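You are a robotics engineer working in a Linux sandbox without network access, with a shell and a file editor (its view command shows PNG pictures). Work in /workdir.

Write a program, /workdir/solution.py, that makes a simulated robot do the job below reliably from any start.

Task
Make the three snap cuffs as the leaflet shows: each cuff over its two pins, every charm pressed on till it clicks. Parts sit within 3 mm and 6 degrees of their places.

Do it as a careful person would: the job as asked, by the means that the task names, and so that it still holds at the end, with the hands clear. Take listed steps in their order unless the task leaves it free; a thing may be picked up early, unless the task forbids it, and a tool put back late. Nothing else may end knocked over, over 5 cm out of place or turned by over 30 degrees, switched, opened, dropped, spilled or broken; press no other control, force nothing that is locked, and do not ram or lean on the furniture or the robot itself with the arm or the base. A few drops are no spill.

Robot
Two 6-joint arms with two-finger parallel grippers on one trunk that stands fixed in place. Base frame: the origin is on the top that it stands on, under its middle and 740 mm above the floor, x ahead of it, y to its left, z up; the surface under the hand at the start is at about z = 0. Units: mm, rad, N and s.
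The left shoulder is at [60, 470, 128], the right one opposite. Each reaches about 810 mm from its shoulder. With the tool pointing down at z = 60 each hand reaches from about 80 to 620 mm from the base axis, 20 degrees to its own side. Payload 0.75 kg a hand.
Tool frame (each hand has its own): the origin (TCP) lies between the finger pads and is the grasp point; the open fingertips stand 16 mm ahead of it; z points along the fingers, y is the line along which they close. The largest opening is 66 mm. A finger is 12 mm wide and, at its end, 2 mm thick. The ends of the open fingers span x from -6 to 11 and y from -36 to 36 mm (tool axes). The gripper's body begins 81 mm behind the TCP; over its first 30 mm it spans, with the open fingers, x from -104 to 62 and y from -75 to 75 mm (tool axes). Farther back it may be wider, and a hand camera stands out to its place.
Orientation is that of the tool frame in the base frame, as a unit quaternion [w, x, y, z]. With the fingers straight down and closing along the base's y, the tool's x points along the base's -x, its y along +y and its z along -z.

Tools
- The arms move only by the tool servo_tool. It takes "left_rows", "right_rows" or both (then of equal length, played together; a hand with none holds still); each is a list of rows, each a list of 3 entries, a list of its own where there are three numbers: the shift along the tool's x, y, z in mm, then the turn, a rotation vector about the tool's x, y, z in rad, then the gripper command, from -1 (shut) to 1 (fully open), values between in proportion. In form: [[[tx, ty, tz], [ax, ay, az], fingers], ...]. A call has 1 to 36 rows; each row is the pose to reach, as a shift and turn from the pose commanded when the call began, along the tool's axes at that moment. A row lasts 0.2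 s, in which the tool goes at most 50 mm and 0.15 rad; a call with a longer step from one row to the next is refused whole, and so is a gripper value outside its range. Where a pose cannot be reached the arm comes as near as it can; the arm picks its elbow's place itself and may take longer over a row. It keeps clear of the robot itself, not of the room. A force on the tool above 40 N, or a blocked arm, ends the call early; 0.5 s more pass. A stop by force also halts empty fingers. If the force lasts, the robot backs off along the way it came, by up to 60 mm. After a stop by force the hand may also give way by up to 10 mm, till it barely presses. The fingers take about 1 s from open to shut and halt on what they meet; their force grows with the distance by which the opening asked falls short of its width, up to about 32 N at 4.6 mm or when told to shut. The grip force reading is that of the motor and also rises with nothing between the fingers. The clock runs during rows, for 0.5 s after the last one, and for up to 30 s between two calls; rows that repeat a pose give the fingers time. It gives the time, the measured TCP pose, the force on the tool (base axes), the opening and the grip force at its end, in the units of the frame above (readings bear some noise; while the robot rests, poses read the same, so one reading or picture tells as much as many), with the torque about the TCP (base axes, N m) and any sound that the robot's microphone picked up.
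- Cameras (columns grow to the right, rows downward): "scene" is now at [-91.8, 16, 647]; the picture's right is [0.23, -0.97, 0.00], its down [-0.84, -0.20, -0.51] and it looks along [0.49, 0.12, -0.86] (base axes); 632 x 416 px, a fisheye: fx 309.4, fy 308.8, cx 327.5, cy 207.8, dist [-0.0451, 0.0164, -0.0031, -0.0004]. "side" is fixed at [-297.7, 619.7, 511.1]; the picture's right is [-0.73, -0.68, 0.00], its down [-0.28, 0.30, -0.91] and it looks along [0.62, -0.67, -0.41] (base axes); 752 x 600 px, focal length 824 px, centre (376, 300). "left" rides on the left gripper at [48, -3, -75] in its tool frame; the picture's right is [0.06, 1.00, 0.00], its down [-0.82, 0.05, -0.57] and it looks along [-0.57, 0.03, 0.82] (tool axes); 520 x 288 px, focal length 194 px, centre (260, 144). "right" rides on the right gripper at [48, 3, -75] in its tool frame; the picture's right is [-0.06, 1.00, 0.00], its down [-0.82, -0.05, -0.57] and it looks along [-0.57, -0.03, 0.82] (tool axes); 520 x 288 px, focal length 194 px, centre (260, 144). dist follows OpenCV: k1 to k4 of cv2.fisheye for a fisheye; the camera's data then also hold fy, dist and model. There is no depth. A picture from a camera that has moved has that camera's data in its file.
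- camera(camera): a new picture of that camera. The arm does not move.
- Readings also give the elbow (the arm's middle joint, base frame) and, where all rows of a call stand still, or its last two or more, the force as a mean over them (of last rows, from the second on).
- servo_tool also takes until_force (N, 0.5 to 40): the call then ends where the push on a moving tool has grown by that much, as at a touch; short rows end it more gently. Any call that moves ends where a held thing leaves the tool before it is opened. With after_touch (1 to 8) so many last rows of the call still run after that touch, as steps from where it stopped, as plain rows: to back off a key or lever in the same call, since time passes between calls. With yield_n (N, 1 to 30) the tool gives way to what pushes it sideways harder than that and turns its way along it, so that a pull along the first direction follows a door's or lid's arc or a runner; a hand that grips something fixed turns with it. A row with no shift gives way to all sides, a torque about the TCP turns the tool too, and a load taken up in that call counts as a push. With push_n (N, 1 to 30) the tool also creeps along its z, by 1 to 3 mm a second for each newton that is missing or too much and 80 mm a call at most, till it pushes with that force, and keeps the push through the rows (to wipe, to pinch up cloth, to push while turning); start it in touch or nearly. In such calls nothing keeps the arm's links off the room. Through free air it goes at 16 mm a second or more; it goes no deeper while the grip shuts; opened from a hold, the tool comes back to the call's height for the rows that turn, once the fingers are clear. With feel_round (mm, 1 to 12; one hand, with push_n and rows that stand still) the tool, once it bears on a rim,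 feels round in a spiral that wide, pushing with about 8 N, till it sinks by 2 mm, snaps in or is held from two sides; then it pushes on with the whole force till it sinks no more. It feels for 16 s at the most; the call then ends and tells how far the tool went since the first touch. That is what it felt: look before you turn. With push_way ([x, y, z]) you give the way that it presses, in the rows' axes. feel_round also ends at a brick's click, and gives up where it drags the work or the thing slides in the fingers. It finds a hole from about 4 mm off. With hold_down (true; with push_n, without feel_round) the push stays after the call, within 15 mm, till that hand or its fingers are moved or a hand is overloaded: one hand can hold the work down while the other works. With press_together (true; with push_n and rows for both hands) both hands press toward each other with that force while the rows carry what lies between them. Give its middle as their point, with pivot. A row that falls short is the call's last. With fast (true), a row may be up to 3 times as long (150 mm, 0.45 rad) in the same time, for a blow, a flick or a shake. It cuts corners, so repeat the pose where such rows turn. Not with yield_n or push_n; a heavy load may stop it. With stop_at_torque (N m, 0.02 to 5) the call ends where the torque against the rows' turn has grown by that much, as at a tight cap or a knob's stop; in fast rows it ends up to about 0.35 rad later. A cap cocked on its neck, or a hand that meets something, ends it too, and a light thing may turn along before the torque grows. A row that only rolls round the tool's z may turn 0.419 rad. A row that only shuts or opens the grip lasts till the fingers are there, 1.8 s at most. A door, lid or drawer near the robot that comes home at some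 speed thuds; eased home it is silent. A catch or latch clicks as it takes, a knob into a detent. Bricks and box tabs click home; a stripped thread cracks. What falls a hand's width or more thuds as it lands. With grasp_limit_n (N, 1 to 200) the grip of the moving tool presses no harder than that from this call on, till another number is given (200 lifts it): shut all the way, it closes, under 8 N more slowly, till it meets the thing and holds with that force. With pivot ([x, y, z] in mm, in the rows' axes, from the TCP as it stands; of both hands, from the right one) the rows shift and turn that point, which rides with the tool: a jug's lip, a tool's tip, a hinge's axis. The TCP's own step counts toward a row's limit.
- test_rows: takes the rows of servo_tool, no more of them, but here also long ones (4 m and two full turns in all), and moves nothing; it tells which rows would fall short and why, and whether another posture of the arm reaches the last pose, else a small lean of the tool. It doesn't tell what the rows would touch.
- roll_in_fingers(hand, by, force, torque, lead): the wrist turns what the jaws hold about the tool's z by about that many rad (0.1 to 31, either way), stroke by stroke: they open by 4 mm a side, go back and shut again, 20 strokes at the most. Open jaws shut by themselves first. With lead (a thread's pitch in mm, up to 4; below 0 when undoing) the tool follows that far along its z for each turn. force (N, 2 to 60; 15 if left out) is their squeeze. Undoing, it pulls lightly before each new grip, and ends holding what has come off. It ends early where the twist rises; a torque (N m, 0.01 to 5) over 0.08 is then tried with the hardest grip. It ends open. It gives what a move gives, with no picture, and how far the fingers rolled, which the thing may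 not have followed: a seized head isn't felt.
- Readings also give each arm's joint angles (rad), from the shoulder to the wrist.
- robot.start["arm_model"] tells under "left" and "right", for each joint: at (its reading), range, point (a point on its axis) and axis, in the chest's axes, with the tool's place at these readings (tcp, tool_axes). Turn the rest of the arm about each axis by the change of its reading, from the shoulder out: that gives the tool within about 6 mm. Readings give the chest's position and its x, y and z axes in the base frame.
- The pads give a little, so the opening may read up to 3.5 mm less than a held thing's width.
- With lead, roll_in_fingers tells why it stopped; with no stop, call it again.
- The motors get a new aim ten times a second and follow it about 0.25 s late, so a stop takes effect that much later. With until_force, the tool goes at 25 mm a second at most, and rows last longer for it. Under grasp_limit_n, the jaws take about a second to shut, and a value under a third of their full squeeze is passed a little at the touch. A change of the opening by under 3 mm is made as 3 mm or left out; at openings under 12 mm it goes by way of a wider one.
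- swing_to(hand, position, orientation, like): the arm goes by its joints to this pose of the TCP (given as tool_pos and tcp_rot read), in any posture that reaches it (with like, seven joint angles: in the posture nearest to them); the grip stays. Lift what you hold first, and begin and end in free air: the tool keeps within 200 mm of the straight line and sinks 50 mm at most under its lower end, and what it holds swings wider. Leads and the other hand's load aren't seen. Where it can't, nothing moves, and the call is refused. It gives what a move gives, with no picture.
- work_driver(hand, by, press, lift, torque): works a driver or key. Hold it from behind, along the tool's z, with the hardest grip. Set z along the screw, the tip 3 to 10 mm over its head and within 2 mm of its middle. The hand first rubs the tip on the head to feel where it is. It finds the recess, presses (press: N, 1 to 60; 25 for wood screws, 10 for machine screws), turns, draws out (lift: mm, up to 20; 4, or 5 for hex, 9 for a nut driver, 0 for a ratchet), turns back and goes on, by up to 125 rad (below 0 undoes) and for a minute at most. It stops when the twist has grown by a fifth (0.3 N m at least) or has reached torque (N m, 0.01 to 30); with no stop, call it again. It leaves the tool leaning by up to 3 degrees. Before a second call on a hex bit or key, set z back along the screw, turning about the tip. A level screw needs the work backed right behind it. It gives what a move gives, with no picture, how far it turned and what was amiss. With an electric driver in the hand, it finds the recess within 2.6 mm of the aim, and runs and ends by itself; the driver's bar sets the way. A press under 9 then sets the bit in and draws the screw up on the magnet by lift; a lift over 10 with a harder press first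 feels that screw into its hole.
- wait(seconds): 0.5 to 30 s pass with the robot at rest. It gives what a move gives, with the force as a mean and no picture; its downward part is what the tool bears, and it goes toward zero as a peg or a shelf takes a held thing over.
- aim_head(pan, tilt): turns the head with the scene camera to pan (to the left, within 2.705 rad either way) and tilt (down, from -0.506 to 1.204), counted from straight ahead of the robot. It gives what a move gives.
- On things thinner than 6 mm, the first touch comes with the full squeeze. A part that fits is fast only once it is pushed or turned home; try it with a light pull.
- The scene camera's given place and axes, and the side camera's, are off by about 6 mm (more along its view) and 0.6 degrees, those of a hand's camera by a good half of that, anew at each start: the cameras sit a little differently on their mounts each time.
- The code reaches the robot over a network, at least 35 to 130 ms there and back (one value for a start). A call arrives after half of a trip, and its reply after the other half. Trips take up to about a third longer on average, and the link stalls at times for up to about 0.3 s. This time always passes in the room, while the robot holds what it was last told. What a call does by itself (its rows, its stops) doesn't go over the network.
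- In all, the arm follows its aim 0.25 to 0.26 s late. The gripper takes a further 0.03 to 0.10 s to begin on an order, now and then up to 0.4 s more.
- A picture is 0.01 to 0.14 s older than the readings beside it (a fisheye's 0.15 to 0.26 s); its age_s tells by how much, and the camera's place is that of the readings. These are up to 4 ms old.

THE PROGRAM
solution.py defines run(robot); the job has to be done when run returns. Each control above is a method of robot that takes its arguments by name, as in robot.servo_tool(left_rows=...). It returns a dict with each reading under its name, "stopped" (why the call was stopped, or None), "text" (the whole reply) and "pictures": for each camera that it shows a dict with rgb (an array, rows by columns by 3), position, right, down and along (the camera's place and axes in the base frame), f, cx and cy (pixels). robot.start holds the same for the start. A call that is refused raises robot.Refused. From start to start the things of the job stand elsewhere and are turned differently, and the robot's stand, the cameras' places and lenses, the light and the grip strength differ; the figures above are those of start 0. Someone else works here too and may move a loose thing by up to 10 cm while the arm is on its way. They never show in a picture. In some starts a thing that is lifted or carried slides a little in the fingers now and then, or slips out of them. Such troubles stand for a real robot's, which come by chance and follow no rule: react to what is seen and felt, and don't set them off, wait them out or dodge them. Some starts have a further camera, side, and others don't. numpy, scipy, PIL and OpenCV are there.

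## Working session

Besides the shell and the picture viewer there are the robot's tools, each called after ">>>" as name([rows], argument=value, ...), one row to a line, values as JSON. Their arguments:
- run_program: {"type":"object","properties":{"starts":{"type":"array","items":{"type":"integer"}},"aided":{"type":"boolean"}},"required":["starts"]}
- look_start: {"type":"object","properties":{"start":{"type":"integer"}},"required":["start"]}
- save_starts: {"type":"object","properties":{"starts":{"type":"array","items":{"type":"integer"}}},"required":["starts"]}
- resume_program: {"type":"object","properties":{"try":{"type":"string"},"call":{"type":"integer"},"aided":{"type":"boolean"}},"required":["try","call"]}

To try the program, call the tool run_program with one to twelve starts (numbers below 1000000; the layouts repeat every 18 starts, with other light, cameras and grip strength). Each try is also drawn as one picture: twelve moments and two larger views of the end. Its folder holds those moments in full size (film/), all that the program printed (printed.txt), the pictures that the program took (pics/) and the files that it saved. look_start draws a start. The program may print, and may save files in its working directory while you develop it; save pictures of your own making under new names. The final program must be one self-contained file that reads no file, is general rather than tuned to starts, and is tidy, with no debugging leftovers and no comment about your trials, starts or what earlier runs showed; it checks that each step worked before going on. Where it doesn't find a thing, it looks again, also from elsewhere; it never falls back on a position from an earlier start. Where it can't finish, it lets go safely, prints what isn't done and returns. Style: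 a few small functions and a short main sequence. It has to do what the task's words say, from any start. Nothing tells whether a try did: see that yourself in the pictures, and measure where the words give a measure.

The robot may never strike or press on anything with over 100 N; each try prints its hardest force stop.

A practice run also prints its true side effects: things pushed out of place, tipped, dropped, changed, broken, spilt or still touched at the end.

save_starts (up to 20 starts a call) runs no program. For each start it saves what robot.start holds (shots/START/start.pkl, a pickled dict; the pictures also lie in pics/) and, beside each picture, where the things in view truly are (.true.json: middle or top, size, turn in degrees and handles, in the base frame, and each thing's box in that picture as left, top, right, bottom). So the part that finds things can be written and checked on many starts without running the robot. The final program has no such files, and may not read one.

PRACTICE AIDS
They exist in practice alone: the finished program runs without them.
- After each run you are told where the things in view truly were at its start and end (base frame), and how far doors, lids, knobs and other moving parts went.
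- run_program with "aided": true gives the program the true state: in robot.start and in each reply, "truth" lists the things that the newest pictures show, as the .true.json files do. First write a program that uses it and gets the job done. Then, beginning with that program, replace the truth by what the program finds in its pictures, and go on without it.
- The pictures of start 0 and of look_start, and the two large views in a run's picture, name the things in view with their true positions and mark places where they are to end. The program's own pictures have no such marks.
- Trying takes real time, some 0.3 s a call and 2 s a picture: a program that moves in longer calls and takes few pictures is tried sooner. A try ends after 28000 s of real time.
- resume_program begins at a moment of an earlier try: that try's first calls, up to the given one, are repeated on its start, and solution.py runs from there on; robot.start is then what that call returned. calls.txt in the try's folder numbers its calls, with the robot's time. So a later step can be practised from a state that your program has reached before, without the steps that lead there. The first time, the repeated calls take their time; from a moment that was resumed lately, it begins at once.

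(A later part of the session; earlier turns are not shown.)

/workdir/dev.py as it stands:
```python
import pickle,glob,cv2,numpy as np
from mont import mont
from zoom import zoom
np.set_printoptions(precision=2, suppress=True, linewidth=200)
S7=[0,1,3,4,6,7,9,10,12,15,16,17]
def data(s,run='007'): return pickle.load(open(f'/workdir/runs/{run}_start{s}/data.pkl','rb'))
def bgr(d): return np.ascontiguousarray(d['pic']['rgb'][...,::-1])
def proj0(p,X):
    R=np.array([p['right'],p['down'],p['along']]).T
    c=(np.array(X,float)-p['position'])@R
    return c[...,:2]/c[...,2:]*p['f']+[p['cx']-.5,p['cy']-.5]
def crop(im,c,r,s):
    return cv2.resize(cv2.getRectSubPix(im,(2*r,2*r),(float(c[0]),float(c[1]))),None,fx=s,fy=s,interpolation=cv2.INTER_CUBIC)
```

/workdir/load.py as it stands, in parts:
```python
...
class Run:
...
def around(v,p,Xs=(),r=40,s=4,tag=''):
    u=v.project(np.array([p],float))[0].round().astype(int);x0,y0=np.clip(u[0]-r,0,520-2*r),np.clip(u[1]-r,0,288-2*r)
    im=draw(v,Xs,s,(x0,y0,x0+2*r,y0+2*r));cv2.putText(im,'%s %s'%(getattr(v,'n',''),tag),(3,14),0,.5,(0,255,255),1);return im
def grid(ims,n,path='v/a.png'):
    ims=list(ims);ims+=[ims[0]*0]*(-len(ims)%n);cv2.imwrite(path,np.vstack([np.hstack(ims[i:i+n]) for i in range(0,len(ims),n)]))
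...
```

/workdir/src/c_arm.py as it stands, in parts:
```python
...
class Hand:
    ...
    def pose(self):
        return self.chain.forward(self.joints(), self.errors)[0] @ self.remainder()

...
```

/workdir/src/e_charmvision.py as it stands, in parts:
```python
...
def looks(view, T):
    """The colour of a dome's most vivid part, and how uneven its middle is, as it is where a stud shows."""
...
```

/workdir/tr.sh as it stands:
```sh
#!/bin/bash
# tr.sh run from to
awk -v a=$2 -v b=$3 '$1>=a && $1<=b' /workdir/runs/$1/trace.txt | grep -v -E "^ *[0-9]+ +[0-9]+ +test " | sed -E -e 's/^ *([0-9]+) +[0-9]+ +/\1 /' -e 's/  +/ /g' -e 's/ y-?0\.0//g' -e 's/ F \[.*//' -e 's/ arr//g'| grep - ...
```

```bash
cd /workdir; cat src/h_charms.py src/i_main.py src/dbg.py
```

```text
# ---------------------------------------------------------------- handling charms

SET_LEANS = (0, -12, -24)
WALL = np.array([0, 0, -3.5])
HOVER = pose([-3, 0, -26])


def measure_charm(table, hand, R, view, point):
    """Add views from two more sides to the one that shows a rim at the point; gives the charm, or None."""
    views, points = [view], [point]
    for shift in ([-4, 55, -42], [-4, -55, -42], [-40, 0, -42]):
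        goal = pose(point, R) @ pose(shift)
        if len(views) < 3 and hand.fits(goal) and hand.travel(goal, height=0):
            view = hand.look()
            for seen in spot(view, point, 12)[:1]:
                views, points = views + [view], points + [seen[:3, 3]]
    frame, share = fit_rim(views, points, 8 if len(views) > 1 else 1)
    lowest = 31 if norm((frame[:3, 3] - table.socket)[:2]) < 4 else 5.5
    if share < (0.52 if len(views) > 1 else 0.66) or frame[2, 3] < lowest or not table.is_free(frame[:3, 3]):
        return None
    if frame[2, 2] > 0.97:
        frame = pose(frame[:3, 3])
    if frame[2, 3] < 12.5:
        frame[2, 3] = 9.5
    return Charm(frame, colour_of(views, frame), views)


def inspect(table, point, reach=22):
    """Look closely at a place; gives the charm that lies there, or None."""
    table.charms, charm = [other for other in table.charms if other.point is not point], None
    try:
        hand, yaw, lean = table.approach(point, LEANS, lambda R: [pose(point, R) @ pose([-4, 0, -45])])
    except Unreachable:
        return None
    view = hand.look()
    for seen in [T for T in spot(view, point, reach) if table.is_free(T[:3, 3])][:2]:
        charm = charm or measure_charm(table, hand, downward(yaw, lean), view, seen[:3, 3])
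    for seen in [] if charm else spot_standing(view, point, reach)[:1]:
        charm = Charm(seen, "on edge", [view])
    if charm:
        table.charms = [other for other in table.charms if norm(other.point[:2] - charm.point[:2]) > 16] + [charm]
    else:
        table.blanks.append(point)
    return charm


def level_lean(axis):
    """The lean of the hand at which an axis, given in the hand's frame, stands upright."""
    return np.degrees(np.arctan2(axis[0], -axis[2]))


def grasp_pose(frame, R):
    return pose(apply(frame, WALL), R) @ pose([0, 0, 1.5])


def close_on(hand, frame, R):
    """Lower the open fingers round a charm and grip it; gives its frame in the hand, or None."""
    view, on_edge = hand.look(), frame[2, 2] < 0.5
    seen = spot(view, frame[:3, 3], 6, standing if on_edge else lying, 0.25 if on_edge else 0.45)
    if not seen:
        hand.lift(20)
        raise Trouble("a charm is no longer where it was seen")
    if not on_edge:
        seen = [pose(fit_rim([view], [seen[0][:3, 3]], 0.3, 0.5 if frame[2, 2] < 1 else 0.02)[0][:3, 3], frame)]
    goal = grasp_pose(seen[0], R)
    hand.settle(goal @ pose([0, 0, -12]), 1)
    if hand.descend(goal) and norm(hand.settle(goal, 1, 1)) < 2.5:
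        if 15.5 < hand.grip(0) < 21:
            held = inv(hand.pose()) @ pose(seen[0][:3, 3], frame)
            return shifted(held, [0, -apply(held, WALL)[1], 0])
        hand.grip(32)
    hand.lift(20)
    return None


def pick(table, charm, cost=lambda hand, lean: 0):
    """Grip a charm by its wall where the fingers have most room; gives the hand and the charm's frame in it."""
    wall, tried = apply(charm.frame, WALL), []

    def trouble(hand, yaw, lean):
        places, axis = finger_places(wall, yaw), downward(yaw, lean).T @ charm.frame[:3, 2]
        blocked = (table.height(places) > wall[2] - 2).mean() + sum(abs(np.sin(np.radians(yaw - y))) < 0.3 for y in tried)
        askew = 8 * abs(axis[1]) + abs(level_lean(axis)) / 80 + 9 * (not -46.5 < level_lean(axis) < 39.5)
        return 5 * blocked + askew + crowding(charm.views, places) + cost(hand, lean)

    for _ in range(2):
        hand, yaw, lean = table.approach(wall, LEANS, lambda R: [grasp_pose(charm.frame, R) @ T for T in (HOVER, pose())], trouble)
        hand.grip(32)
        held = close_on(hand, charm.frame, downward(yaw, lean))
        if held is not None:
            table.charms.remove(charm)
            hand.lift(25)
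            return hand, held
        tried.append(yaw)
    raise Trouble("a charm could not be gripped")


def holding(hand):
    if not 15 < hand.read("width") < 21:
        raise Trouble("a charm slipped out")


def set_down(hand, held, wall, R, width=30):
    """Lower the held charm until the middle of its wall is at the point, and open."""
    goal = pose(wall - R @ apply(held, WALL), R)
    hand.move(shifted(goal, UP * 8))
    hand.descend(shifted(goal, -UP * 1.5), 3)
    hand.move(hand.pose(), touching=True)
    hand.grip(width)


def stage(table, hand, held, leans=()):
    """Put the held charm down flat on the bare table, where the hand can take the given leans too."""
    lean = np.clip(level_lean(held[:3, 2]), min(LEANS), max(LEANS))
    for place in table.bare_places(hand):
        def poses(R):
            yaw = np.degrees(np.arctan2(-R[0, 1], R[1, 1]))
            return [pose(place + 5 * UP, downward(yaw, other)) @ T for other in (lean, *leans) for T in (HOVER, pose())]

        try:
            _, yaw, _ = table.approach(place, [lean], poses, hands=[hand])
        except Unreachable:
            continue
        holding(hand)
        set_down(hand, held, place + 6 * UP, downward(yaw, lean))
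        hand.lift(25)
        table.charms.append(Charm(pose(place + RIM * UP)))
        return table.charms[-1], yaw
    raise Trouble("no room to put a charm down")


def quarter_turn(hand, held, R, height):
    """Raise the held charm, lean the hand to R and set it down again; gives the middle of its wall."""
    def wall():
        return np.r_[apply(hand.pose() @ held, WALL)[:2], height]

    place = wall()
    hand.lift(14)
    set_down(hand, held, place, R, 28)
    return wall()


def turn_over(table, charm):
    """Turn a charm by two quarter turns: grip it leaning forward, set it down leaning back. Gives its place."""
    hand, held = pick(table, charm)
    charm, yaw = stage(table, hand, held, (max(LEANS), min(LEANS)))
    forward, back = downward(yaw, max(LEANS)), downward(yaw, min(LEANS))
    hand.width = 32
    hand.move(grasp_pose(charm.frame, forward) @ HOVER)
    held = close_on(hand, charm.frame, forward)
    if held is not None:
        wall = quarter_turn(hand, held, back, RIM)
        hand.move(shifted(hand.pose(), UP * 3), pose(wall + 3 * UP, forward))
        if not spot(hand.look(), wall, 9):
            hand.settle(grasp_pose(pose(wall - WALL), forward), 1, 1)
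            if hand.grip(0) > 15:
                quarter_turn(hand, inv(hand.pose()) @ pose(wall - WALL), back, 6)
        hand.grip(32)
        hand.lift(25)
    return charm.point


def candidates(table, colour):
    """Places where a charm of this colour may lie: those known, those of a new survey, then those seen from close by."""
    for again in (False, True):
        if again:
            table.survey()
        for charm in sorted(table.charms, key=lambda c: c.unlikeness(colour)):
            if charm in table.charms and charm.unlikeness(colour) < 0.6:
                yield charm.point
    for piece, view in table.sweep():
        frames = [fit_rim([view], [T[:3, 3]], 1) for T in spot(view, piece, 22, lying, 0.5, 1.5)]
        frames = [T for T, share in frames if share > 0.6 and colour_of([view], T) in (colour, "white", "upside down")]
        for T in frames + spot_standing(view, piece, 22, 1.5):
            if table.is_free(T[:3, 3]) and all(norm(T[:2, 3] - charm.point[:2]) > 15 for charm in table.charms if charm.colour):
                yield T[:3, 3]


def fetch(table, colour):
    """Find a charm of this colour and have it lie face up."""
    for point in candidates(table, colour):
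        charm = inspect(table, point)
        for _ in range(4):
            if charm and charm.colour == "upside down":
                charm = inspect(table, turn_over(table, charm), 30)
            elif charm and charm.colour == "on edge":
                charm = inspect(table, stage(table, *pick(table, charm))[0].point, 30)
        if charm and charm.colour == colour:
            return charm
    raise Trouble(f"no {colour} charm was found")


def insert(table, hand, held, colour, index):
    """Put the held charm's stud into a socket and press; tells whether it clicked."""
    cuff, places = seat(table.jig, colour), sockets(colour)[index:]

    def over(R, height):
        return pose(apply(cuff, [places[0], 0, 13.5 + height]) - R @ held[:3, 3], R)

    _, yaw, lean = table.approach(apply(cuff, [places[0], 0, 0]), [level_lean(held[:3, 2])],
                                  lambda R: [over(R, 0) @ pose([-12, 0, -30]), over(R, -3)], hands=[hand])
    holding(hand)
    hand.clicked = False
    cuff, _ = find_rings(hand.look(), colour, cuff, [3, 3, 0.5, 0.003, 0.003, 0.01], 6, places)
    hand.settle(over(downward(yaw, lean), 6), 0.5)
    hand.descend(over(downward(yaw, lean), -1), 2)
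    hand.press(22, 3)
    hand.grip(30)
    hand.lift(30)
    return hand.clicked


def push_home(table, charm):
    """Press a charm that lies in its socket with the fingertips; tells whether it clicked."""
    hand, yaw, lean = table.approach(charm.point, SET_LEANS, lambda R: [pose(charm.point, R) @ T for T in (HOVER, pose())],
                                     lambda hand, yaw, lean: abs(lean) / 15)
    hand.clicked = False
    hand.grip(32)
    rim, _ = fit_rim([hand.look()], [charm.point], 0.3, 0.02)
    top = pose(rim[:3, 3] - 9 * UP, downward(yaw, lean)) @ pose([0, 0, -12.5])
    hand.grip(4)
    hand.settle(shifted(top, UP * 5), 0.5)
    hand.descend(shifted(top, -UP), 2)
    hand.press(32, 5)
    hand.lift(30)
    hand.grip(32)
    return hand.clicked


def set_charm(table, colour, index):
    name, charm, pushed = CUFFS[colour][1][index], None, False
    socket = table.socket = apply(seat(table.jig, colour), [sockets(colour)[index], 0, 14.5])
    direct = [(hand, lean) for hand in table.hands for lean in SET_LEANS
              if hand.fits(pose(socket, downward(hand.bearing(socket), lean)) @ pose([-12, 0, -26]))]
    for _ in range(8):
        charm = charm if charm and charm.colour == name else fetch(table, name)
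        pushed = not pushed and norm((charm.point - socket)[:2]) < 2.5 and charm.frame[2, 2] == 1
        if pushed:
            done, place = push_home(table, Charm(pose(socket))), socket
        else:
            steady = charm.frame[2, 2] == 1 and charm.point[2] < 10
            hand, held = pick(table, charm, lambda hand, lean: 1.5 * (steady and (hand, lean) not in direct))
            if steady and any(hand is other and abs(level_lean(held[:3, 2]) - lean) < 4 for other, lean in direct):
                done, place = insert(table, hand, held, colour, index), socket
            else:
                done, place = False, stage(table, hand, held)[0].point
        if done:
            table.charms = [other for other in table.charms if norm((other.point - socket)[:2]) > 12]
            return
        charm = inspect(table, place)
    raise Trouble(f"the {name} charm did not click")


def clear_jig(table):
    """Take the charms that lie on the jig to the bare table."""
    for patch in [charm for charm in table.charms if table.on_jig(charm.point, [12, 0]) and charm.doubt < 0.2]:
        charm = patch in table.charms and inspect(table, patch.point)
        if charm and table.on_jig(charm.point, 0) and charm.point[2] > 14:
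            stage(table, *pick(table, charm))[0].colour = charm.colour


# ---------------------------------------------------------------- the job

def prepare(table):
    if table.jig is None:
        table.survey()
    for hand in table.hands:
        table.hands[hand is table.hands[0]].park()
        if len(hand.sightings) < 3:
            calibrate(hand, table.jig)


def let_go(table):
    """Lower whatever a hand still holds until it rests, open, and take both hands out of the way."""
    for hand in table.hands:
        if hand.width == 0 and hand.read("width") > 10:
            for _ in range(30):
                if hand.pose()[2, 3] < 6 or hand.move(shifted(hand.pose(), -6 * UP), speed=3, touching=True)[2] < -4:
                    break
            hand.grip(hand.read("width") + 12)
            hand.lift(30)
        hand.park()


def persist(table, step, *arguments):
    """Do a step; after a mishap, let go, look at the table afresh and try again. Tells whether it was done."""
    for attempt, pan in enumerate((0, 0, 0.25, -0.25)):
        try:
            if attempt:
                let_go(table)
                table.survey(pan)
            step(table, *arguments)
            return True
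        except (Trouble, table.robot.Refused) as trouble:
            print(f"Trouble: {trouble}")
    return False


def place_cuff(table, colour):
    clear_jig(table)
    lay_cuff(table, colour)


def run(robot):
    table, undone = Table(robot), []
    ready = persist(table, prepare)
    for colour in CUFFS:
        if not (ready and persist(table, place_cuff, colour)):
            undone.append(f"the {colour} cuff")
    for colour, (_, names) in CUFFS.items():
        for index, name in enumerate(names):
            if not (colour in table.laid and persist(table, set_charm, colour, index)):
                undone.append(f"the {name} charm on the {colour} cuff")
    persist(table, let_go)
    print("Not done: " + ", ".join(undone) if undone else "All three cuffs are made.")


import pickle,traceback,time
np.set_printoptions(precision=1, suppress=True, linewidth=250)
DEG=np.array([1,1,1,57.3,57.3,57.3])
class D: calls=0;clock=0;depth=0;lines=[];looks=[];sends=[];truth={};table=None;tests=0;pic=0;short=[]
def log(*a):
    D.lines.append('%4d %5.0f '%(D.calls,D.clock)+'  '*D.depth+' '.join(fmt(x) for x in a))
def fmt(x):
    if isinstance(x,np.ndarray):
        if x.shape==(4,4): return 'T(%.1f %.1f %.1f y%.1f t%.0f)'%(*x[:3,3],np.degrees(heading(x)),np.degrees(np.arccos(min(1,abs(x[2,2])))))
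        return str(x) if x.size<9 else 'arr'
    if isinstance(x,float): return '%.2f'%x
    if isinstance(x,Charm): return 'Charm(%s %s n%d)'%(x.colour,fmt(x.frame),len(x.views))
    if isinstance(x,Hand): return x.side[0].upper()
    if isinstance(x,View): return 'v%d'%x.n
    if isinstance(x,Table) or callable(x): return ''
    if isinstance(x,(list,tuple)): return '['+' '.join(fmt(y) for y in x[:6])+']'
    return str(x)
class Proxy:
    def __init__(s,r): s.r=r;s.start=r.start;s.Refused=r.Refused
    def __getattr__(s,n):
        def f(**k):
            D.calls+=1;r=getattr(s.r,n)(**k);D.clock=r.get('clock',D.clock)
            if n=='test_rows':
                D.tests+=1
                if 'every row is in' not in r['text']: log('test',r['text'][:110].replace('\n',' '))
                return r
            for l in r.get('text','').split('\n'):
                if l.startswith('heard') or 'out of reach' in l: log('>>',l[:120])
            if r.get('stopped'): log('>> STOP',r['stopped'][:150])
            if r.get('truth'): D.truth=r['truth']
            if n=='camera': D.pic=D.calls
            return r
        return f
def traced(f,name,pre=True,post=None):
    def g(*a,**k):
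        if pre: log(name,*a)
        D.depth+=1
        try: r=f(*a,**k)
        except Exception as e: D.depth-=1;log(name,'!!',repr(e));raise
        D.depth-=1
        if post: log(name,'->',*post(r,*a))
        elif r is not None: log(name,*(() if pre else a),'->',r)
        return r
    return g
_init=View.__init__
def init_(s,*a): _init(s,*a);s.n=D.pic
View.__init__=init_
_look=Hand.look
def look_(s):
    v=_look(s);D.looks.append(dict(n=v.n,side=s.side,camera=v.camera,pose=s.pose(),free=np.packbits(v.free>0),truth=D.truth,pic={k:x for k,x in v.picture.items() if k!='rgb'},width=float(s.read('width'))));return v
Hand.look=look_
_send=Hand.send
def send_(s,aims):
    r=_send(s,aims);D.sends.append(dict(n=D.calls,side=s.side,aim=s.aim,r={k:v for k,v in s.reply.items() if k not in('pictures','text','truth')},pose=s.pose(),width=s.width));return r
Hand.send=send_
def near(p):
    t=[x for x in D.truth if 'snap charm' in x['name']]
    if not t: return ''
    x=min(t,key=lambda x:norm(np.array(x['centre'][:2])-p[:2]));return 'TRUE %s %s t%s'%(x['name'].split()[0],x['centre'],x['tilt'])
def wrap():
    G=globals()
    for n in 'calibrate reach_cuff pick_cuff lower_cuff lay_cuff pick stage turn_over fetch insert set_charm clear_jig let_go quarter_turn close_on set_down push_home'.split():
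        if n in G: G[n]=traced(G[n],n)
    G['inspect']=traced(inspect,'inspect',post=lambda r,t,p,*a:(r,near(p)))
    G['find_rings']=traced(find_rings,'rings',False,lambda r,v,c,g,*a:(v,c,r[0],gap(g,r[0])*DEG,float(r[1])))
    G['fit_rim']=traced(fit_rim,'rim',False,lambda r,v,p,*a:(v,r[0],r[0][:3,3]-p[0],float(r[1])))
    G['spot']=traced(spot,'spot',False,lambda r,v,p,*a:(v,[x[:3,3]-p for x in r],*[x.__name__ for x in a if callable(x)]))
    Hand.press=traced(Hand.press,'press',False,lambda r,h,*a:(h.clicked,' '.join('%.1f:%.0f'%(s['pose'][2,3],s['r'][h.side+'_force'][2]) for s in D.sends[D.mark-1:]),'dxy',gap(D.sends[D.mark-1]['pose'],D.sends[-2]['pose'])*DEG))
    _p=Hand.press
    def p_(s,*a): D.mark=len(D.sends);return _p(s,*a)
    Hand.press=p_
    G['learn']=traced(learn,'learn',False,lambda r,h,j,s,i:(gap(j,s)*DEG,))
    Table.approach=traced(Table.approach,'approach',False,lambda r,*a:(r[0],'yaw %.0f (%.0f) lean %.0f'%(r[1],r[1]-r[0].bearing(a[1]),r[2])))
    Table.survey=traced(Table.survey,'survey',False,lambda r,t,*a:(t.scene,t.jig,' '.join('(%d,%d,%.1f)'%(*c.point[:2],c.doubt) for c in t.charms)))
    Hand.settle=traced(Hand.settle,'settle',False,lambda r,*a:(r*DEG,))
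    Hand.grip=traced(Hand.grip,'grip',False,lambda r,h,w:(w,r))
    Hand.park=traced(Hand.park,'park',False)
    _move=Hand.move
    def move_(s,*g,**k):
        r=_move(s,*g,**k)
        if k.get('touching') or norm(r[:3])>4: log('move',g[-1],'miss',r*DEG,'F',s.read('force'))
        return r
    Hand.move=move_
    _ti=Table.__init__
    def ti(s,r): _ti(s,r);D.table=s
    Table.__init__=ti
_run=run
def run(robot):
    wrap();t0=time.process_time()
    try: (globals().get('trial') or _run)(Proxy(robot))
    except Exception: log(traceback.format_exc());print(traceback.format_exc()[-600:])
    finally:
        open('trace.txt','w').write('\n'.join(D.lines)+'\n');t=D.table
        pickle.dump(dict(looks=D.looks,sends=D.sends,jig=t.jig,leaflet=t.leaflet,start={k:v for k,v in robot.start.items() if k!='pictures'},hands={h.side:(h.errors,h.mount) for h in t.hands}),open('log.pkl','wb'))
        print('calls',D.calls,'tests',D.tests,'clock',D.clock,'cpu %.0f'%(time.process_time()-t0),'snaps',sum('heard' in l and 'snap' in l for l in D.lines))
```

```bash
cd /workdir; ls runs/027_start31 | head; grep -n -E "set_charm|lay_cuff|!!|STOP" runs/027_start31/trace.txt | grep -v -E "^\S+ +[0-9]+ +[0-9]+ {5,}" | cut -c1-130 | head -60
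```

```text
calls.txt
film
film.png
log.pkl
pics
printed.txt
solution.py
trace.txt
52:  80   134 lay_cuff  brown
72: 106   180 lay_cuff  black
93: 133   230 lay_cuff  beige
112: 158   277 set_charm  brown 0
147: 204   344 set_charm  brown 1
371: 401   573   fetch !! Trouble('a charm could not be gripped')
372: 401   573 set_charm !! Trouble('a charm could not be gripped')
375: 406   580 set_charm  brown 1
564: 597   817   fetch !! Trouble('a charm could not be gripped')
565: 597   817 set_charm !! Trouble('a charm could not be gripped')
569: 602   825 set_charm  brown 1
768: 780  1034   fetch !! Trouble('a charm could not be gripped')
769: 780  1034 set_charm !! Trouble('a charm could not be gripped')
772: 785  1042 set_charm  brown 1
904: 937  1240   fetch !! Trouble('a charm could not be gripped')
905: 937  1240 set_charm !! Trouble('a charm could not be gripped')
906: 937  1240 set_charm  brown 2
986:1037  1385 set_charm  black 0
1017:1070  1429 set_charm  black 1
1166:1243  1668       pick !! Trouble('a charm could not be gripped')
1167:1243  1668     turn_over !! Trouble('a charm could not be gripped')
1168:1243  1668   fetch !! Trouble('a charm could not be gripped')
1169:1243  1668 set_charm !! Trouble('a charm could not be gripped')
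1172:1248  1674 set_charm  black 1
1197:1273  1711   pick !! Trouble('a charm could not be gripped')
1198:1273  1711 set_charm !! Trouble('a charm could not be gripped')
1202:1278  1719 set_charm  black 1
1367:1449  1962   pick !! Trouble('a charm could not be gripped')
1368:1449  1962 set_charm !! Trouble('a charm could not be gripped')
1372:1454  1971 set_charm  black 1
1419:1498  2030         >> STOP stopped in row 1 (right hand): the force on the tool passed its limit at 40 N (the readings are fr
1468:1572  2136       pick !! Trouble('a charm could not be gripped')
1469:1572  2136     turn_over !! Trouble('a charm could not be gripped')
1470:1572  2136   fetch !! Trouble('a charm could not be gripped')
1471:1572  2136 set_charm !! Trouble('a charm could not be gripped')
1472:1572  2136 set_charm  black 2
1502:1608  2199       pick !! Trouble('a charm could not be gripped')
1503:1608  2199     turn_over !! Trouble('a charm could not be gripped')
1504:1608  2199   fetch !! Trouble('a charm could not be gripped')
1505:1608  2199 set_charm !! Trouble('a charm could not be gripped')
1509:1613  2208 set_charm  black 2
1614:1724  2377         approach !! Unreachable('no hand reaches [172.  90.   0.]')
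1615:1724  2377         approach !! Unreachable('no hand reaches [170.  60.   0.]')
1616:1724  2377         approach !! Unreachable('no hand reaches [150. 112.   0.]')
1617:1724  2377         approach !! Unreachable('no hand reaches [144.  78.   0.]')
1618:1724  2377         approach !! Unreachable('no hand reaches [254. 156.   0.]')
1619:1724  2377         approach !! Unreachable('no hand reaches [172.  30.   0.]')
1620:1724  2377         approach !! Unreachable('no hand reaches [148. 144.   0.]')
1673:1773  2479         approach !! Unreachable('no hand reaches [172.  90.   0.]')
1674:1773  2479         approach !! Unreachable('no hand reaches [170.  60.   0.]')
1675:1773  2479         approach !! Unreachable('no hand reaches [150. 112.   0.]')
1676:1773  2479         approach !! Unreachable('no hand reaches [144.  78.   0.]')
1677:1773  2479         approach !! Unreachable('no hand reaches [254. 156.   0.]')
1678:1773  2479         approach !! Unreachable('no hand reaches [172.  30.   0.]')
1679:1773  2479         approach !! Unreachable('no hand reaches [148. 144.   0.]')
1769:1882  2655         approach !! Unreachable('no hand reaches [172.  90.   0.]')
1770:1882  2655         approach !! Unreachable('no hand reaches [170.  60.   0.]')
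1771:1882  2655         approach !! Unreachable('no hand reaches [150. 112.   0.]')
1772:1882  2655         approach !! Unreachable('no hand reaches [144.  78.   0.]')
1773:1882  2655         approach !! Unreachable('no hand reaches [254. 156.   0.]')
```

View /workdir/runs/027_start31/film.png

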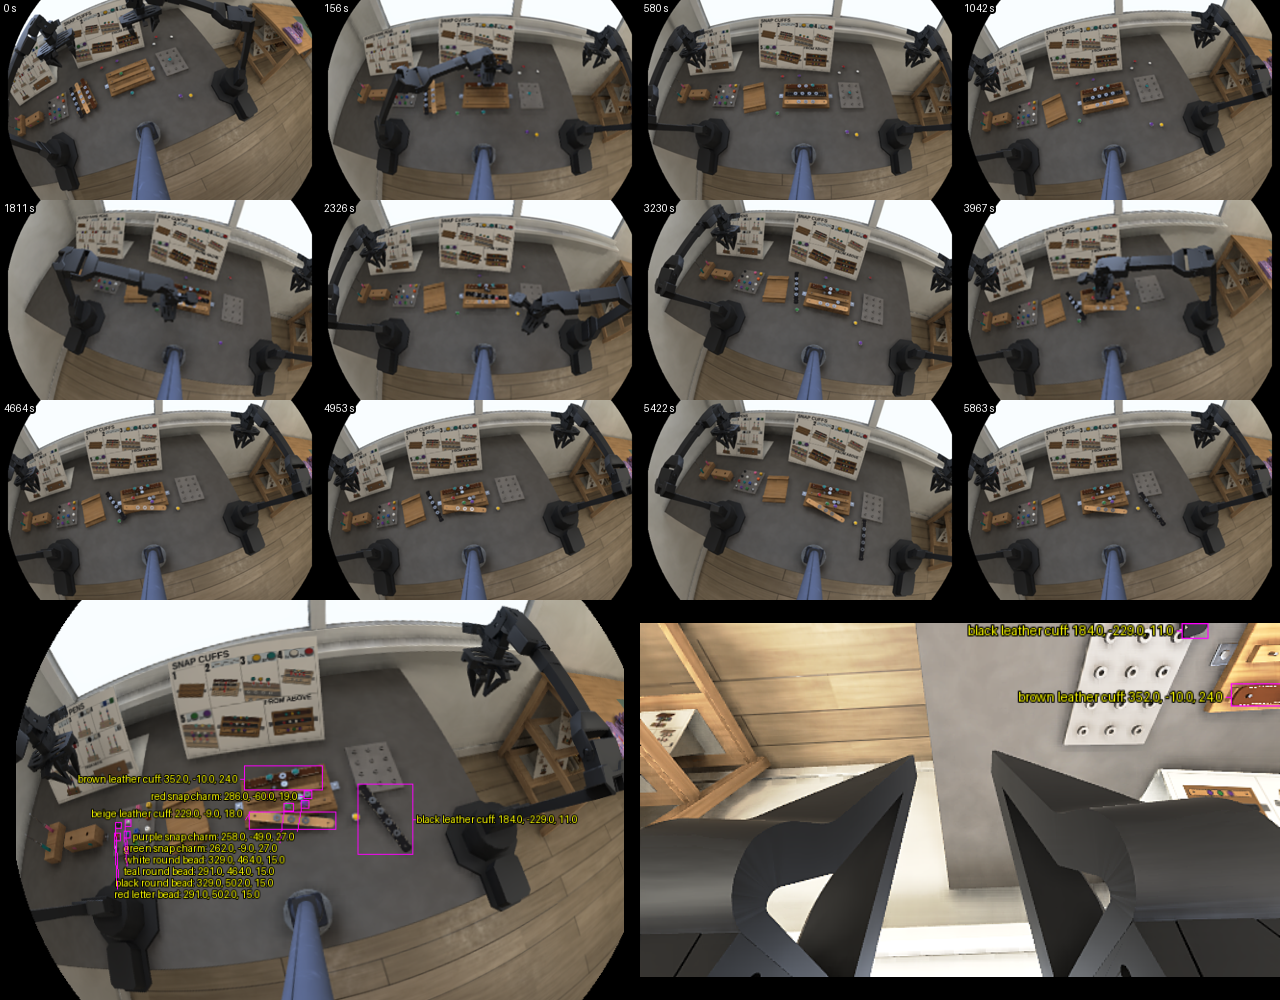

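```bash
cd /workdir; ./tr.sh 027_start31 0 401 "settle|grip [0-9]|park|move " 170 | sed -n '1,200p' | awk 'NR<30 || NR>62' | head -150
```

```text
7 survey -> v7 T(298.0 -2.0 0.0 t0) (88,-236,0.0) (106,-192,0.0) (208,10,0.0) (296,-128,0.4) (296,124,0.4) (314,-230,0.0) (336,32,0.0) (426,126,0.0) (428,34,0.0) (454,-19
7 calibrate R T(298.0 -2.0 0.0 t0)
10 grip -> 66 65.90
12 grip -> 24 24.30
14 grip -> 66 65.60
15 learn -> [ 3.1 -5.5 3.1 1.9 2.9 -4. ]
18 learn -> [ 2.1 0. 0.8 1.4 2.3 -1.8]
21 learn -> [ 2.1 -1.9 0.7 1.1 1.2 -0.3]
24 learn -> [-0.6 0.2 0.9 0.1 0.6 0.2]
27 learn -> [-0. 2.1 0. -0.2 0.1 0. ]
30 learn -> [-0. 0.7 -0. -0.2 -0.2 -0.2]
32 calibrate L T(298.0 -2.0 0.0 t0)
35 grip -> 66 65.90
37 grip -> 24 23.70
39 grip -> 66 65.60
40 learn -> [ 8. -5.9 -2.7 1.3 -1.1 -2.4]
43 learn -> [ 2.2 -0.6 0.3 0.6 -0.1 0.1]
46 learn -> [ 0.4 0.5 -0. -0.4 0. 0.2]
49 learn -> [-0.2 0.2 0.4 -0.2 0.2 0. ]
52 learn -> [ 0.6 -1.6 -0.3 0.1 -0. -0.2]
55 learn -> [ 0. -0.2 -0.2 0.4 -0.1 0. ]
55 clear_jig 
55 inspect [336. 32. 12.]
57 approach -> L yaw -58 (0) lean 0
58 spot -> v58 [[-10. -4. 0.]]
61 spot -> v61 [[-3. -2. 0.]]
64 spot -> v64 [[5. 3. 0.]]
64 rim -> [v58 v61 v64] T(325.2 30.7 21.8 t3) [-0.8 2.7 9.8] 0.96
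64 inspect -> Charm(green T(325.2 30.7 21.8 t0) n3) TRUE green [332.0, 23.0, 19.0] t0
115 grip -> 0 23.00
116 pick_cuff -> T(0.4 -0.2 -2.8 y-179.9 t0)
117 lower_cuff L black T(0.4 -0.2 -2.8 y-179.9 t0) T(298.0 -2.0 20.0 y-90.0 t0)
119 rings -> v119 black T(297.9 -3.2 37.4 y-89.9 t0) [ 0.2 -0.3 -0.5 -0.2 -0. -0. ] 0.90
131 grip -> 36 35.80
133 rings -> v133 black T(298.3 -2.5 20.1 y-89.9 t0) [ 0.3 -0.5 0.1 -0.3 0.1 0.1] 0.83
133 clear_jig 
133 lay_cuff beige
133 reach_cuff beige
135 reach_cuff -> [L T(-0.0 -0.0 -2.0 y180.0 t0) T(296.0 270.0 16.0 y15.0 t0) T(252.0 -2.0 20.0 y-90.0 t0)]
135 pick_cuff L beige T(-0.0 -0.0 -2.0 y180.0 t0) T(296.0 270.0 16.0 y15.0 t0)
136 rings -> v136 beige T(291.5 272.0 15.3 y13.5 t1) [-4.5 2. -0.7 0.3 -1.2 -1.5] 0.97
139 rings -> v139 beige T(291.5 272.2 15.2 y13.6 t1) [ 0. 0.2 -0. -0.1 -0.1 0. ] 0.98
142 grip -> 0 23.00
143 pick_cuff -> T(0.4 0.9 -2.8 y179.8 t0)
144 lower_cuff L beige T(0.4 0.9 -2.8 y179.8 t0) T(252.0 -2.0 20.0 y-90.0 t0)
146 rings -> v146 beige T(251.7 -2.6 35.6 y-90.1 t2) [-1.1 0. 0.8 1.6 0.1 -0.1] 0.89
156 grip -> 36 35.80
158 rings -> v158 beige T(252.1 -2.0 19.2 y-90.1 t0) [ 0.1 -0. -0.8 -0. 0.1 -0.1] 1.00
158 set_charm brown 0
158 fetch teal
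158 inspect [208. 10. 12.]
160 approach -> L yaw -72 (0) lean 0
161 spot -> v161 [[-3. 1. 0.]]
164 spot -> v164 [[1. 0. 0.]]
167 spot -> v167 [[ 0. -2. 0.]]
167 rim -> [v161 v164 v167] T(205.1 10.6 10.3 t2) [ 0.1 -0.4 -1.7] 0.86
167 inspect -> Charm(teal T(205.1 10.6 9.5 t0) n3) TRUE teal [212.0, 3.0, 7.0] t0
167 fetch -> Charm(teal T(205.1 10.6 9.5 t0) n3)
167 pick Charm(teal T(205.1 10.6 9.5 t0) n3) 
171 approach -> R yaw 28 (-45) lean 0
172 grip -> 32 31.70
172 close_on R T(205.1 10.6 9.5 t0)
173 spot -> v173 [[0. 2. 0.]] lying
173 rim -> [v173] T(205.4 12.5 9.5 t1) [ 0.3 -0. 0. ] 0.94
182 grip -> 0 17.60
182 close_on -> T(0.5 -0.0 -4.4 y-152.1 t0)
183 pick -> [R T(0.5 -0.0 -4.4 y-152.1 t0)]
183 insert R T(0.5 -0.0 -4.4 y-152.1 t0) brown 0
185 approach -> R yaw 57 (0) lean 0
186 rings -> v186 brown T(344.6 -1.8 20.0 y90.0 t0) [ 0.6 0.2 0. -0. -0. 0. ] 0.92
201 >> heard: snap
202 press -> True 29.8:2 29.8:-2 29.8:1 29.7:-1 29.5:8 29.4:6 29.3:8 29.1:14 28.9:13 28.3:11 28.2:17 28.0:17 23.9:18 24.4:-3 dxy [-1.3 -1.7 -5.9 -0.8 0.3 0.3]
203 grip -> 30 30.40
204 insert -> True
204 set_charm brown 1
204 fetch yellow
204 inspect [ 88. -236. 12.]
206 approach -> R yaw 98 (15) lean -12
207 spot -> v207 [[-5. 1. 0.]]
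210 spot -> v210 [[ 2. -1. 0.]]
210 rim -> [v207 v210] T(82.9 -234.1 9.5 t3) [-0.1 0.9 -2.5] 1.00
210 inspect -> Charm(white T(82.9 -234.1 9.5 t0) n2) TRUE yellow [92.0, -245.0, 7.0] t0
210 inspect [ 454. -194. 12.]
212 approach -> R yaw 35 (0) lean -24
213 spot -> v213 [[-7. -3. 0.]]
216 spot -> v216 [[1. 2. 0.]]
219 spot -> v219 [[ 1. -2. 0.]]
219 rim -> [v213 v216 v219] T(449.8 -195.6 8.6 t0) [ 2.8 1.4 -3.4] 1.00
219 inspect -> Charm(white T(449.8 -195.6 9.5 t0) n3) TRUE white [459.0, -203.0, 7.0] t0
219 inspect [ 470. -310. 12.]
221 approach -> R yaw 21 (0) lean 0
222 spot -> v222 [[-6. -4. 0.]]
225 spot -> v225 [[1. 1. 0.]]
228 spot -> v228 [[ 0. -2. 0.]]
228 rim -> [v222 v225 v228] T(465.4 -314.0 8.7 t1) [ 1.4 0. -3.3] 1.00
228 inspect -> Charm(white T(465.4 -314.0 9.5 t0) n3) TRUE white [475.0, -320.0, 7.0] t0
228 inspect [ 504. -228. 12.]
230 approach -> R yaw 29 (0) lean -24
231 spot -> v231 [[-6. -2. 0.]]
234 spot -> v234 [[-1. -3. 0.]]
234 rim -> [v231 v234] T(499.7 -229.4 8.5 t2) [ 1.7 0.6 -3.5] 1.00
234 inspect -> Charm(red T(499.7 -229.4 9.5 t0) n2) TRUE red [510.0, -236.0, 7.0] t0
234 inspect [426. 126. 12.]
238 approach -> L yaw -43 (0) lean -12
239 spot -> v239 [[-4. 2. 0.]]
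242 spot -> v242 [[-1. 0. 0.]]
242 rim -> [v239 v242] T(422.0 128.0 11.1 t2) [ 0. -0. -0.9] 1.00
242 inspect -> Charm(red T(422.0 128.0 9.5 t0) n2) TRUE red [429.0, 120.0, 7.0] t0
242 inspect [428. 34. 12.]
244 approach -> L yaw -50 (0) lean -12
245 spot -> v245 [[-3. 1. 0.]]
248 spot -> v248 [[ 0. -1. 0.]]
248 rim -> [v245 v248] T(425.2 33.9 11.0 t0) [ 0.2 -1.1 -1. ] 1.00
248 inspect -> Charm(purple T(425.2 33.9 9.5 t0) n2) TRUE purple [432.0, 26.0, 7.0] t0
248 inspect [ 106. -192. 12.]
252 approach -> R yaw 51 (-30) lean 0
253 spot -> v253 [[-7. 3. 0.]]
256 spot -> v256 [[ 1. -2. 0.]]
259 spot -> v259 [[1. 0. 0.]]
259 rim -> [v253 v256 v259] T(99.6 -188.7 9.4 t2) [ 0.6 0.3 -2.6] 0.97
259 inspect -> Charm(purple T(99.6 -188.7 9.5 t0) n3) TRUE purple [108.0, -199.0, 7.0] t0
264 survey -> v264 T(298.0 -2.0 0.0 t0) (88,-236,0.0) (106,-192,0.0) (200,134,0.0) (250,-20,0.7) (262,-20,0.5) (264,16,0.4) (296,-128,0.4) (296,-100,0.6) (296,98,0.6) (29
264 inspect [ 88. -236. 12.]
266 approach -> R yaw 98 (15) lean -12
267 spot -> v267 [[-5. 1. 0.]]
270 spot -> v270 [[ 1. -1. 0.]]
270 rim -> [v267 v270] T(83.0 -234.4 10.4 t2) [ 0. 0.6 -1.6] 1.00
270 inspect -> Charm(white T(83.0 -234.4 9.5 t0) n2) TRUE yellow [92.0, -245.0, 7.0] t0
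270 inspect [ 452. -194. 12.]
272 approach -> R yaw 35 (0) lean -24
273 spot -> v273 [[-4. -3. 0.]]
276 spot -> v276 [[0. 2. 0.]]
279 spot -> v279 [[ 0. -2. 0.]]
279 rim -> [v273 v276 v279] T(449.6 -195.7 8.8 t1) [ 1.6 1.3 -3.2] 1.00
279 inspect -> Charm(white T(449.6 -195.7 9.5 t0) n3) TRUE white [459.0, -203.0, 7.0] t0
279 inspect [ 470. -310. 12.]
281 approach -> R yaw 21 (0) lean 0
282 spot -> v282 [[-6. -4. 0.]]
285 spot -> v285 [[0. 1. 0.]]
288 spot -> v288 [[ 0. -2. 0.]]
288 rim -> [v282 v285 v288] T(465.3 -313.9 8.6 t1) [ 1.3 0.1 -3.4] 1.00
288 inspect -> Charm(white T(465.3 -313.9 9.5 t0) n3) TRUE white [475.0, -320.0, 7.0] t0
288 inspect [ 504. -228. 12.]
290 approach -> R yaw 29 (0) lean -24
291 spot -> v291 [[-6. -3. 0.]]
294 spot -> v294 [[-1. -2. 0.]]
294 rim -> [v291 v294] T(499.6 -229.5 8.7 t2) [ 1.6 1.5 -3.3] 1.00
294 inspect -> Charm(red T(499.6 -229.5 9.5 t0) n2) TRUE red [510.0, -236.0, 7.0] t0
294 inspect [426. 126. 12.]
298 approach -> L yaw -43 (0) lean -12
```

```bash
cd /workdir; cat load.py; cat ds.py; ./tr.sh 027_start31 298 401 "settle|grip [0-9]|park|move |spot|approach" 150 | head -70
```

```text
import glob,pickle,time
for f in sorted(glob.glob('/workdir/src/[a-i]_*.py')): exec(compile(open(f).read(),f,'exec'))
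from dev import S7,data,bgr,mont,zoom,crop
np.set_printoptions(precision=2, suppress=True, linewidth=200)
def got(path):
    k=pickle.load(open(path,'rb'))
    for a,b in k.items():
        if isinstance(b,dict) and 'camera' in b: k[a]=View(b['picture'],b['camera']);k[a].free=b['free'].astype('f4')
    return k
def draw(v,Xs,s=2,box=(0,0,520,250)):
    im=cv2.resize(v.picture['rgb'][box[1]:box[3],box[0]:box[2],::-1],None,fx=s,fy=s,interpolation=cv2.INTER_CUBIC)
    for X,col in zip(Xs,[(0,0,255),(255,0,0),(0,200,0),(0,255,255)]*9):
        uv=v.project(X[:,0] if X.ndim==3 else X)
        for u in uv[sample(v.free,uv)>.5]: cv2.circle(im,tuple(((u-box[:2]+.5)*s).astype(int)),1,col,-1)
    return im
def charms7():
    out=pickle.load(open('/workdir/charms7.pkl','rb'))
    for k in out:
        b=k['v'];k['v']=View(b['picture'],b['camera']);k['v'].free=b['free'].astype('f4')
    return out
from PIL import Image
class Run:
    def __init__(s,name):
        s.dir='/workdir/runs/'+name;s.d=pickle.load(open(s.dir+'/log.pkl','rb'));s.looks={l['n']:l for l in s.d['looks']};s.jig=s.d['jig']
        s.files=sorted(f for f in glob.glob(s.dir+'/pics/*.png') if ('left' in f or 'right' in f) and '/000_' not in f)
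        s.files.sort(key=lambda f:int(f.split('/')[-1].split('_')[0]));s.order={l['n']:i for i,l in enumerate(s.d['looks'])}
    def v(s,n):
        l=s.looks[n];v=View(dict(l['pic'],rgb=np.array(Image.open(s.files[s.order[n]]).convert('RGB'))),l['camera'])
        v.free=np.unpackbits(l['free'])[:v.free.size].reshape(v.free.shape).astype('f4');v.n=n;v.pose=l['pose'];v.truth=l['truth'];return v
def TT(x,y,z,yaw=0): return pose([x,y,z],rot(np.radians(yaw)*UP))
def around(v,p,Xs=(),r=40,s=4,tag=''):
    u=v.project(np.array([p],float))[0].round().astype(int);x0,y0=np.clip(u[0]-r,0,520-2*r),np.clip(u[1]-r,0,288-2*r)
    im=draw(v,Xs,s,(x0,y0,x0+2*r,y0+2*r));cv2.putText(im,'%s %s'%(getattr(v,'n',''),tag),(3,14),0,.5,(0,255,255),1);return im
def grid(ims,n,path='v/a.png'):
    ims=list(ims);ims+=[ims[0]*0]*(-len(ims)%n);cv2.imwrite(path,np.vstack([np.hstack(ims[i:i+n]) for i in range(0,len(ims),n)]))
import re
def parseT(t):
    m=re.search(r'T\((\S+) (\S+) (\S+) y(\S+) t',t);return TT(*map(float,m.groups()))
def trace(R): return open(R.dir+'/trace.txt').read().split('\n')
def inserts(R):
    out=[];held=None
    for l in trace(R):
        w=l.split()
        if len(w)>3 and w[2]=='insert' and w[3] in 'LR': held=parseT(l)[:3,3];col=w[-2];idx=int(w[-1])
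        if len(w)>3 and w[2]=='rings' and held is not None: out.append((R.v(int(w[4][1:])),held,parseT(l),col,idx));held=None
    return out
from load import *
import sys
def tomap(R):
    for l in R.d['looks'][::-1]:
        b=[t for t in l['truth'] if t['name'].startswith('black leather') and t['centre'][2]==24]
        if b: break
    b=b[0];yaw=(b['yaw']+90+90)%180-90
    return R.jig@inv(TT(*b['centre'][:2],0,yaw))
def cases(name,step=1):
    R=Run(name);M=tomap(R);out=[]
    for l in R.d['looks'][::step]:
        ch=[t for t in l['truth'] if 'snap charm' in t['name']]
        if not ch: continue
        v=None
        for t in ch:
            p=apply(M,t['centre'])+[0,0,2.7]
            c=apply(inv(l['camera']),p)
            if not(60<c[2]<170) or abs(c[0]/c[2])>.5 or abs(c[1]/c[2])>.45 or norm(p-l['pose'][:3,3])<15 or 40<t['tilt']<150: continue
            v=v or R.v(l['n'])
            if sample(v.free,v.project(circle(0,11,0,12)[:,0]+p)).min()<.9: continue
            col=t['name'].split()[0] if t['tilt']<90 else 'down'
            where='table' if p[2]<14 else 'jig' if p[2]<32 else ['beige','black','brown'][int(np.clip(round(apply(inv(R.jig),p)[0]/46),-1,1))+1]
            out.append(dict(run=name,n=l['n'],v=v,p=p,col=col,where=where,tilt=t['tilt'],dist=c[2]))
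    return R,out
import json
def scenes(name):
    R=Run(name);out=[]
    ns=[int(l.split()[0]) for l in trace(R) if 'survey ->' in l]
    fs=sorted((f for f in glob.glob(R.dir+'/pics/*_scene.png') if '/000_' not in f),key=lambda f:int(f.split('/')[-1].split('_')[0]))
    for n,f in zip(ns,fs):
        p=dict(json.load(open(f[:-4]+'.json')),rgb=np.array(Image.open(f).convert('RGB')));v=View(p,camera_pose(p));v.n=n
        v.truth=next((l['truth'] for l in R.d['looks'] if l['n']>n),R.d['looks'][-1]['truth']);out.append(v)
    return R,out
def faketable(R):
    t=Table.__new__(Table);t.jig=R.jig;t.leaflet=R.d['leaflet'];t.cuffs={};t.laid=[];t.charms=[];t.socket=np.zeros(3);return t
302 rim -> [v299 v302] T(422.6 127.9 10.4 t2) [ 0.6 -1.1 -1.6] 1.00
302 inspect -> Charm(red T(422.6 127.9 9.5 t0) n2) TRUE red [429.0, 120.0, 7.0] t0
302 inspect [264. 16. 12.]
305 inspect -> None TRUE teal [350.0, -45.0, 31.0] t0
305 inspect [262. -20. 12.]
308 inspect -> None TRUE teal [350.0, -45.0, 31.0] t0
308 inspect [200. 134. 12.]
317 rim -> [v311 v314 v317] T(196.7 133.8 9.5 t1) [ 0.7 -0.2 -2.5] 1.00
317 inspect -> Charm(green T(196.7 133.8 9.5 t0) n3) TRUE green [204.0, 127.0, 7.0] t0
317 inspect [428. 34. 12.]
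323 rim -> [v320 v323] T(425.2 34.1 10.7 t1) [ 0.2 -0.9 -1.3] 1.00
323 inspect -> Charm(purple T(425.2 34.1 9.5 t0) n2) TRUE purple [432.0, 26.0, 7.0] t0
323 inspect [250. -20. 12.]
326 inspect -> None TRUE teal [350.0, -45.0, 31.0] t0
326 inspect [296. 98. 12.]
329 inspect -> None TRUE green [204.0, 127.0, 7.0] t0
329 inspect [ 296. -100. 12.]
334 inspect -> None TRUE teal [350.0, -45.0, 31.0] t0
334 inspect [308. 32. 12.]
337 inspect -> None TRUE teal [350.0, -45.0, 31.0] t0
337 inspect [366. 14. 12.]
346 rim -> [v340 v343 v346] T(343.3 -3.0 27.4 t2) [-1.7 -4. 15.4] 0.94
346 inspect -> None TRUE teal [350.0, -45.0, 31.0] t0
346 inspect [312. -38. 12.]
349 inspect -> None TRUE teal [350.0, -45.0, 31.0] t0
349 inspect [ 106. -192. 12.]
358 rim -> [v352 v355 v358] T(99.7 -188.9 9.5 t3) [ 0.7 0.1 -2.5] 0.94
358 inspect -> Charm(purple T(99.7 -188.9 9.5 t0) n3) TRUE purple [108.0, -199.0, 7.0] t0
358 inspect [310. -2. 12.]
361 inspect -> None TRUE teal [350.0, -45.0, 31.0] t0
364 grip -> 66 65.90
365 rim -> [v365] T(279.5 -276.2 9.4 y1.2 t22) [ 1. 2.8 -0.1] 0.56
365 rim -> [v365] T(240.8 -276.4 9.4 y0.9 t20) [-0.2 2.6 -0.1] 0.58
365 rim -> [v365] T(360.0 -277.1 9.3 y-1.5 t20) [ 2. 1.9 -0.2] 0.64
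365 inspect [ 360. -277.1 9.3]
377 rim -> [v368 v374 v377] T(358.4 -276.5 12.7 y-0.9 t28) [ 0.5 -0.4 3.4] 0.54
377 inspect -> Charm(upside down T(358.4 -276.5 12.7 y-0.9 t28) n3) TRUE teal [313.0, -236.0, 15.0] t0
377 turn_over Charm(upside down T(358.4 -276.5 12.7 y-0.9 t28) n3)
377 pick Charm(upside down T(358.4 -276.5 12.7 y-0.9 t28) n3)
380 grip -> 32 32.00
380 close_on R T(358.4 -276.5 12.7 y-0.9 t28)
381 rim -> [v381] T(359.9 -276.2 12.6 y2.1 t26) [ 2.5 -0.7 -0. ] 0.47
386 grip -> 0 13.40
387 grip -> 32 32.30
391 grip -> 32 32.30
391 close_on R T(358.4 -276.5 12.7 y-0.9 t28)
392 rim -> [v392] T(355.6 -278.4 12.6 y1.6 t34) [ 1.1 -0.9 -0. ] 0.44
399 grip -> 0 13.10
400 grip -> 32 32.00
401 pick !! Trouble('a charm could not be gripped')
401 turn_over !! Trouble('a charm could not be gripped')
401 fetch !! Trouble('a charm could not be gripped')
401 set_charm !! Trouble('a charm could not be gripped')
401 let_go 
```

```bash
cd /workdir; cat > t.py <<'E'
from ds import *
R=Run('027_start31')
ims=[]
for n,p in ((207,(82.9,-234.1,9.5)),(210,(82.9,-234.1,9.5)),(213,(449.8,-195.6,9.5)),(222,(465.4,-314,9.5)),(368,(358.4,-276.5,12.7)),(374,(358.4,-276.5,12.7)),(377,(358.4,-276.5,12.7)),(381,(358.4,-276.5,12.7))):
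    v=R.v(n);ims.append(around(v,p,r=40,s=3));print(n,looks(v,pose(p)))
grid(ims,4)
print([ (t['name'],t['centre']) for t in R.v(207).truth if 'charm' in t['name']])
E
python t.py
```

```text
207 [ 0.1   0.12 -0.22  0.02]
210 [ 0.08  0.08 -0.16  0.02]
213 [-0.02  0.    0.02  0.  ]
222 [-0.02  0.    0.02  0.01]
368 [ 0.03  0.   -0.03  0.49]
374 [ 0.03  0.   -0.04  0.42]
377 [ 0.04  0.   -0.04  0.51]
381 [ 0.04  0.   -0.04  0.51]
[('teal snap charm', [350.0, -45.0, 31.0]), ('yellow snap charm', [92.0, -245.0, 7.0]), ('teal snap charm', [313.0, -236.0, 15.0]), ('red snap charm', [510.0, -236.0, 7.0]), ('white snap charm', [459.0, -203.0, 7.0]), ('red snap charm', [429.0, 120.0, 7.0]), ('purple snap charm', [108.0, -199.0, 7.0]), ('green snap charm', [204.0, 127.0, 7.0]), ('purple snap charm', [432.0, 26.0, 7.0]), ('charm board', [310.0, -245.0, 7.0])]
```

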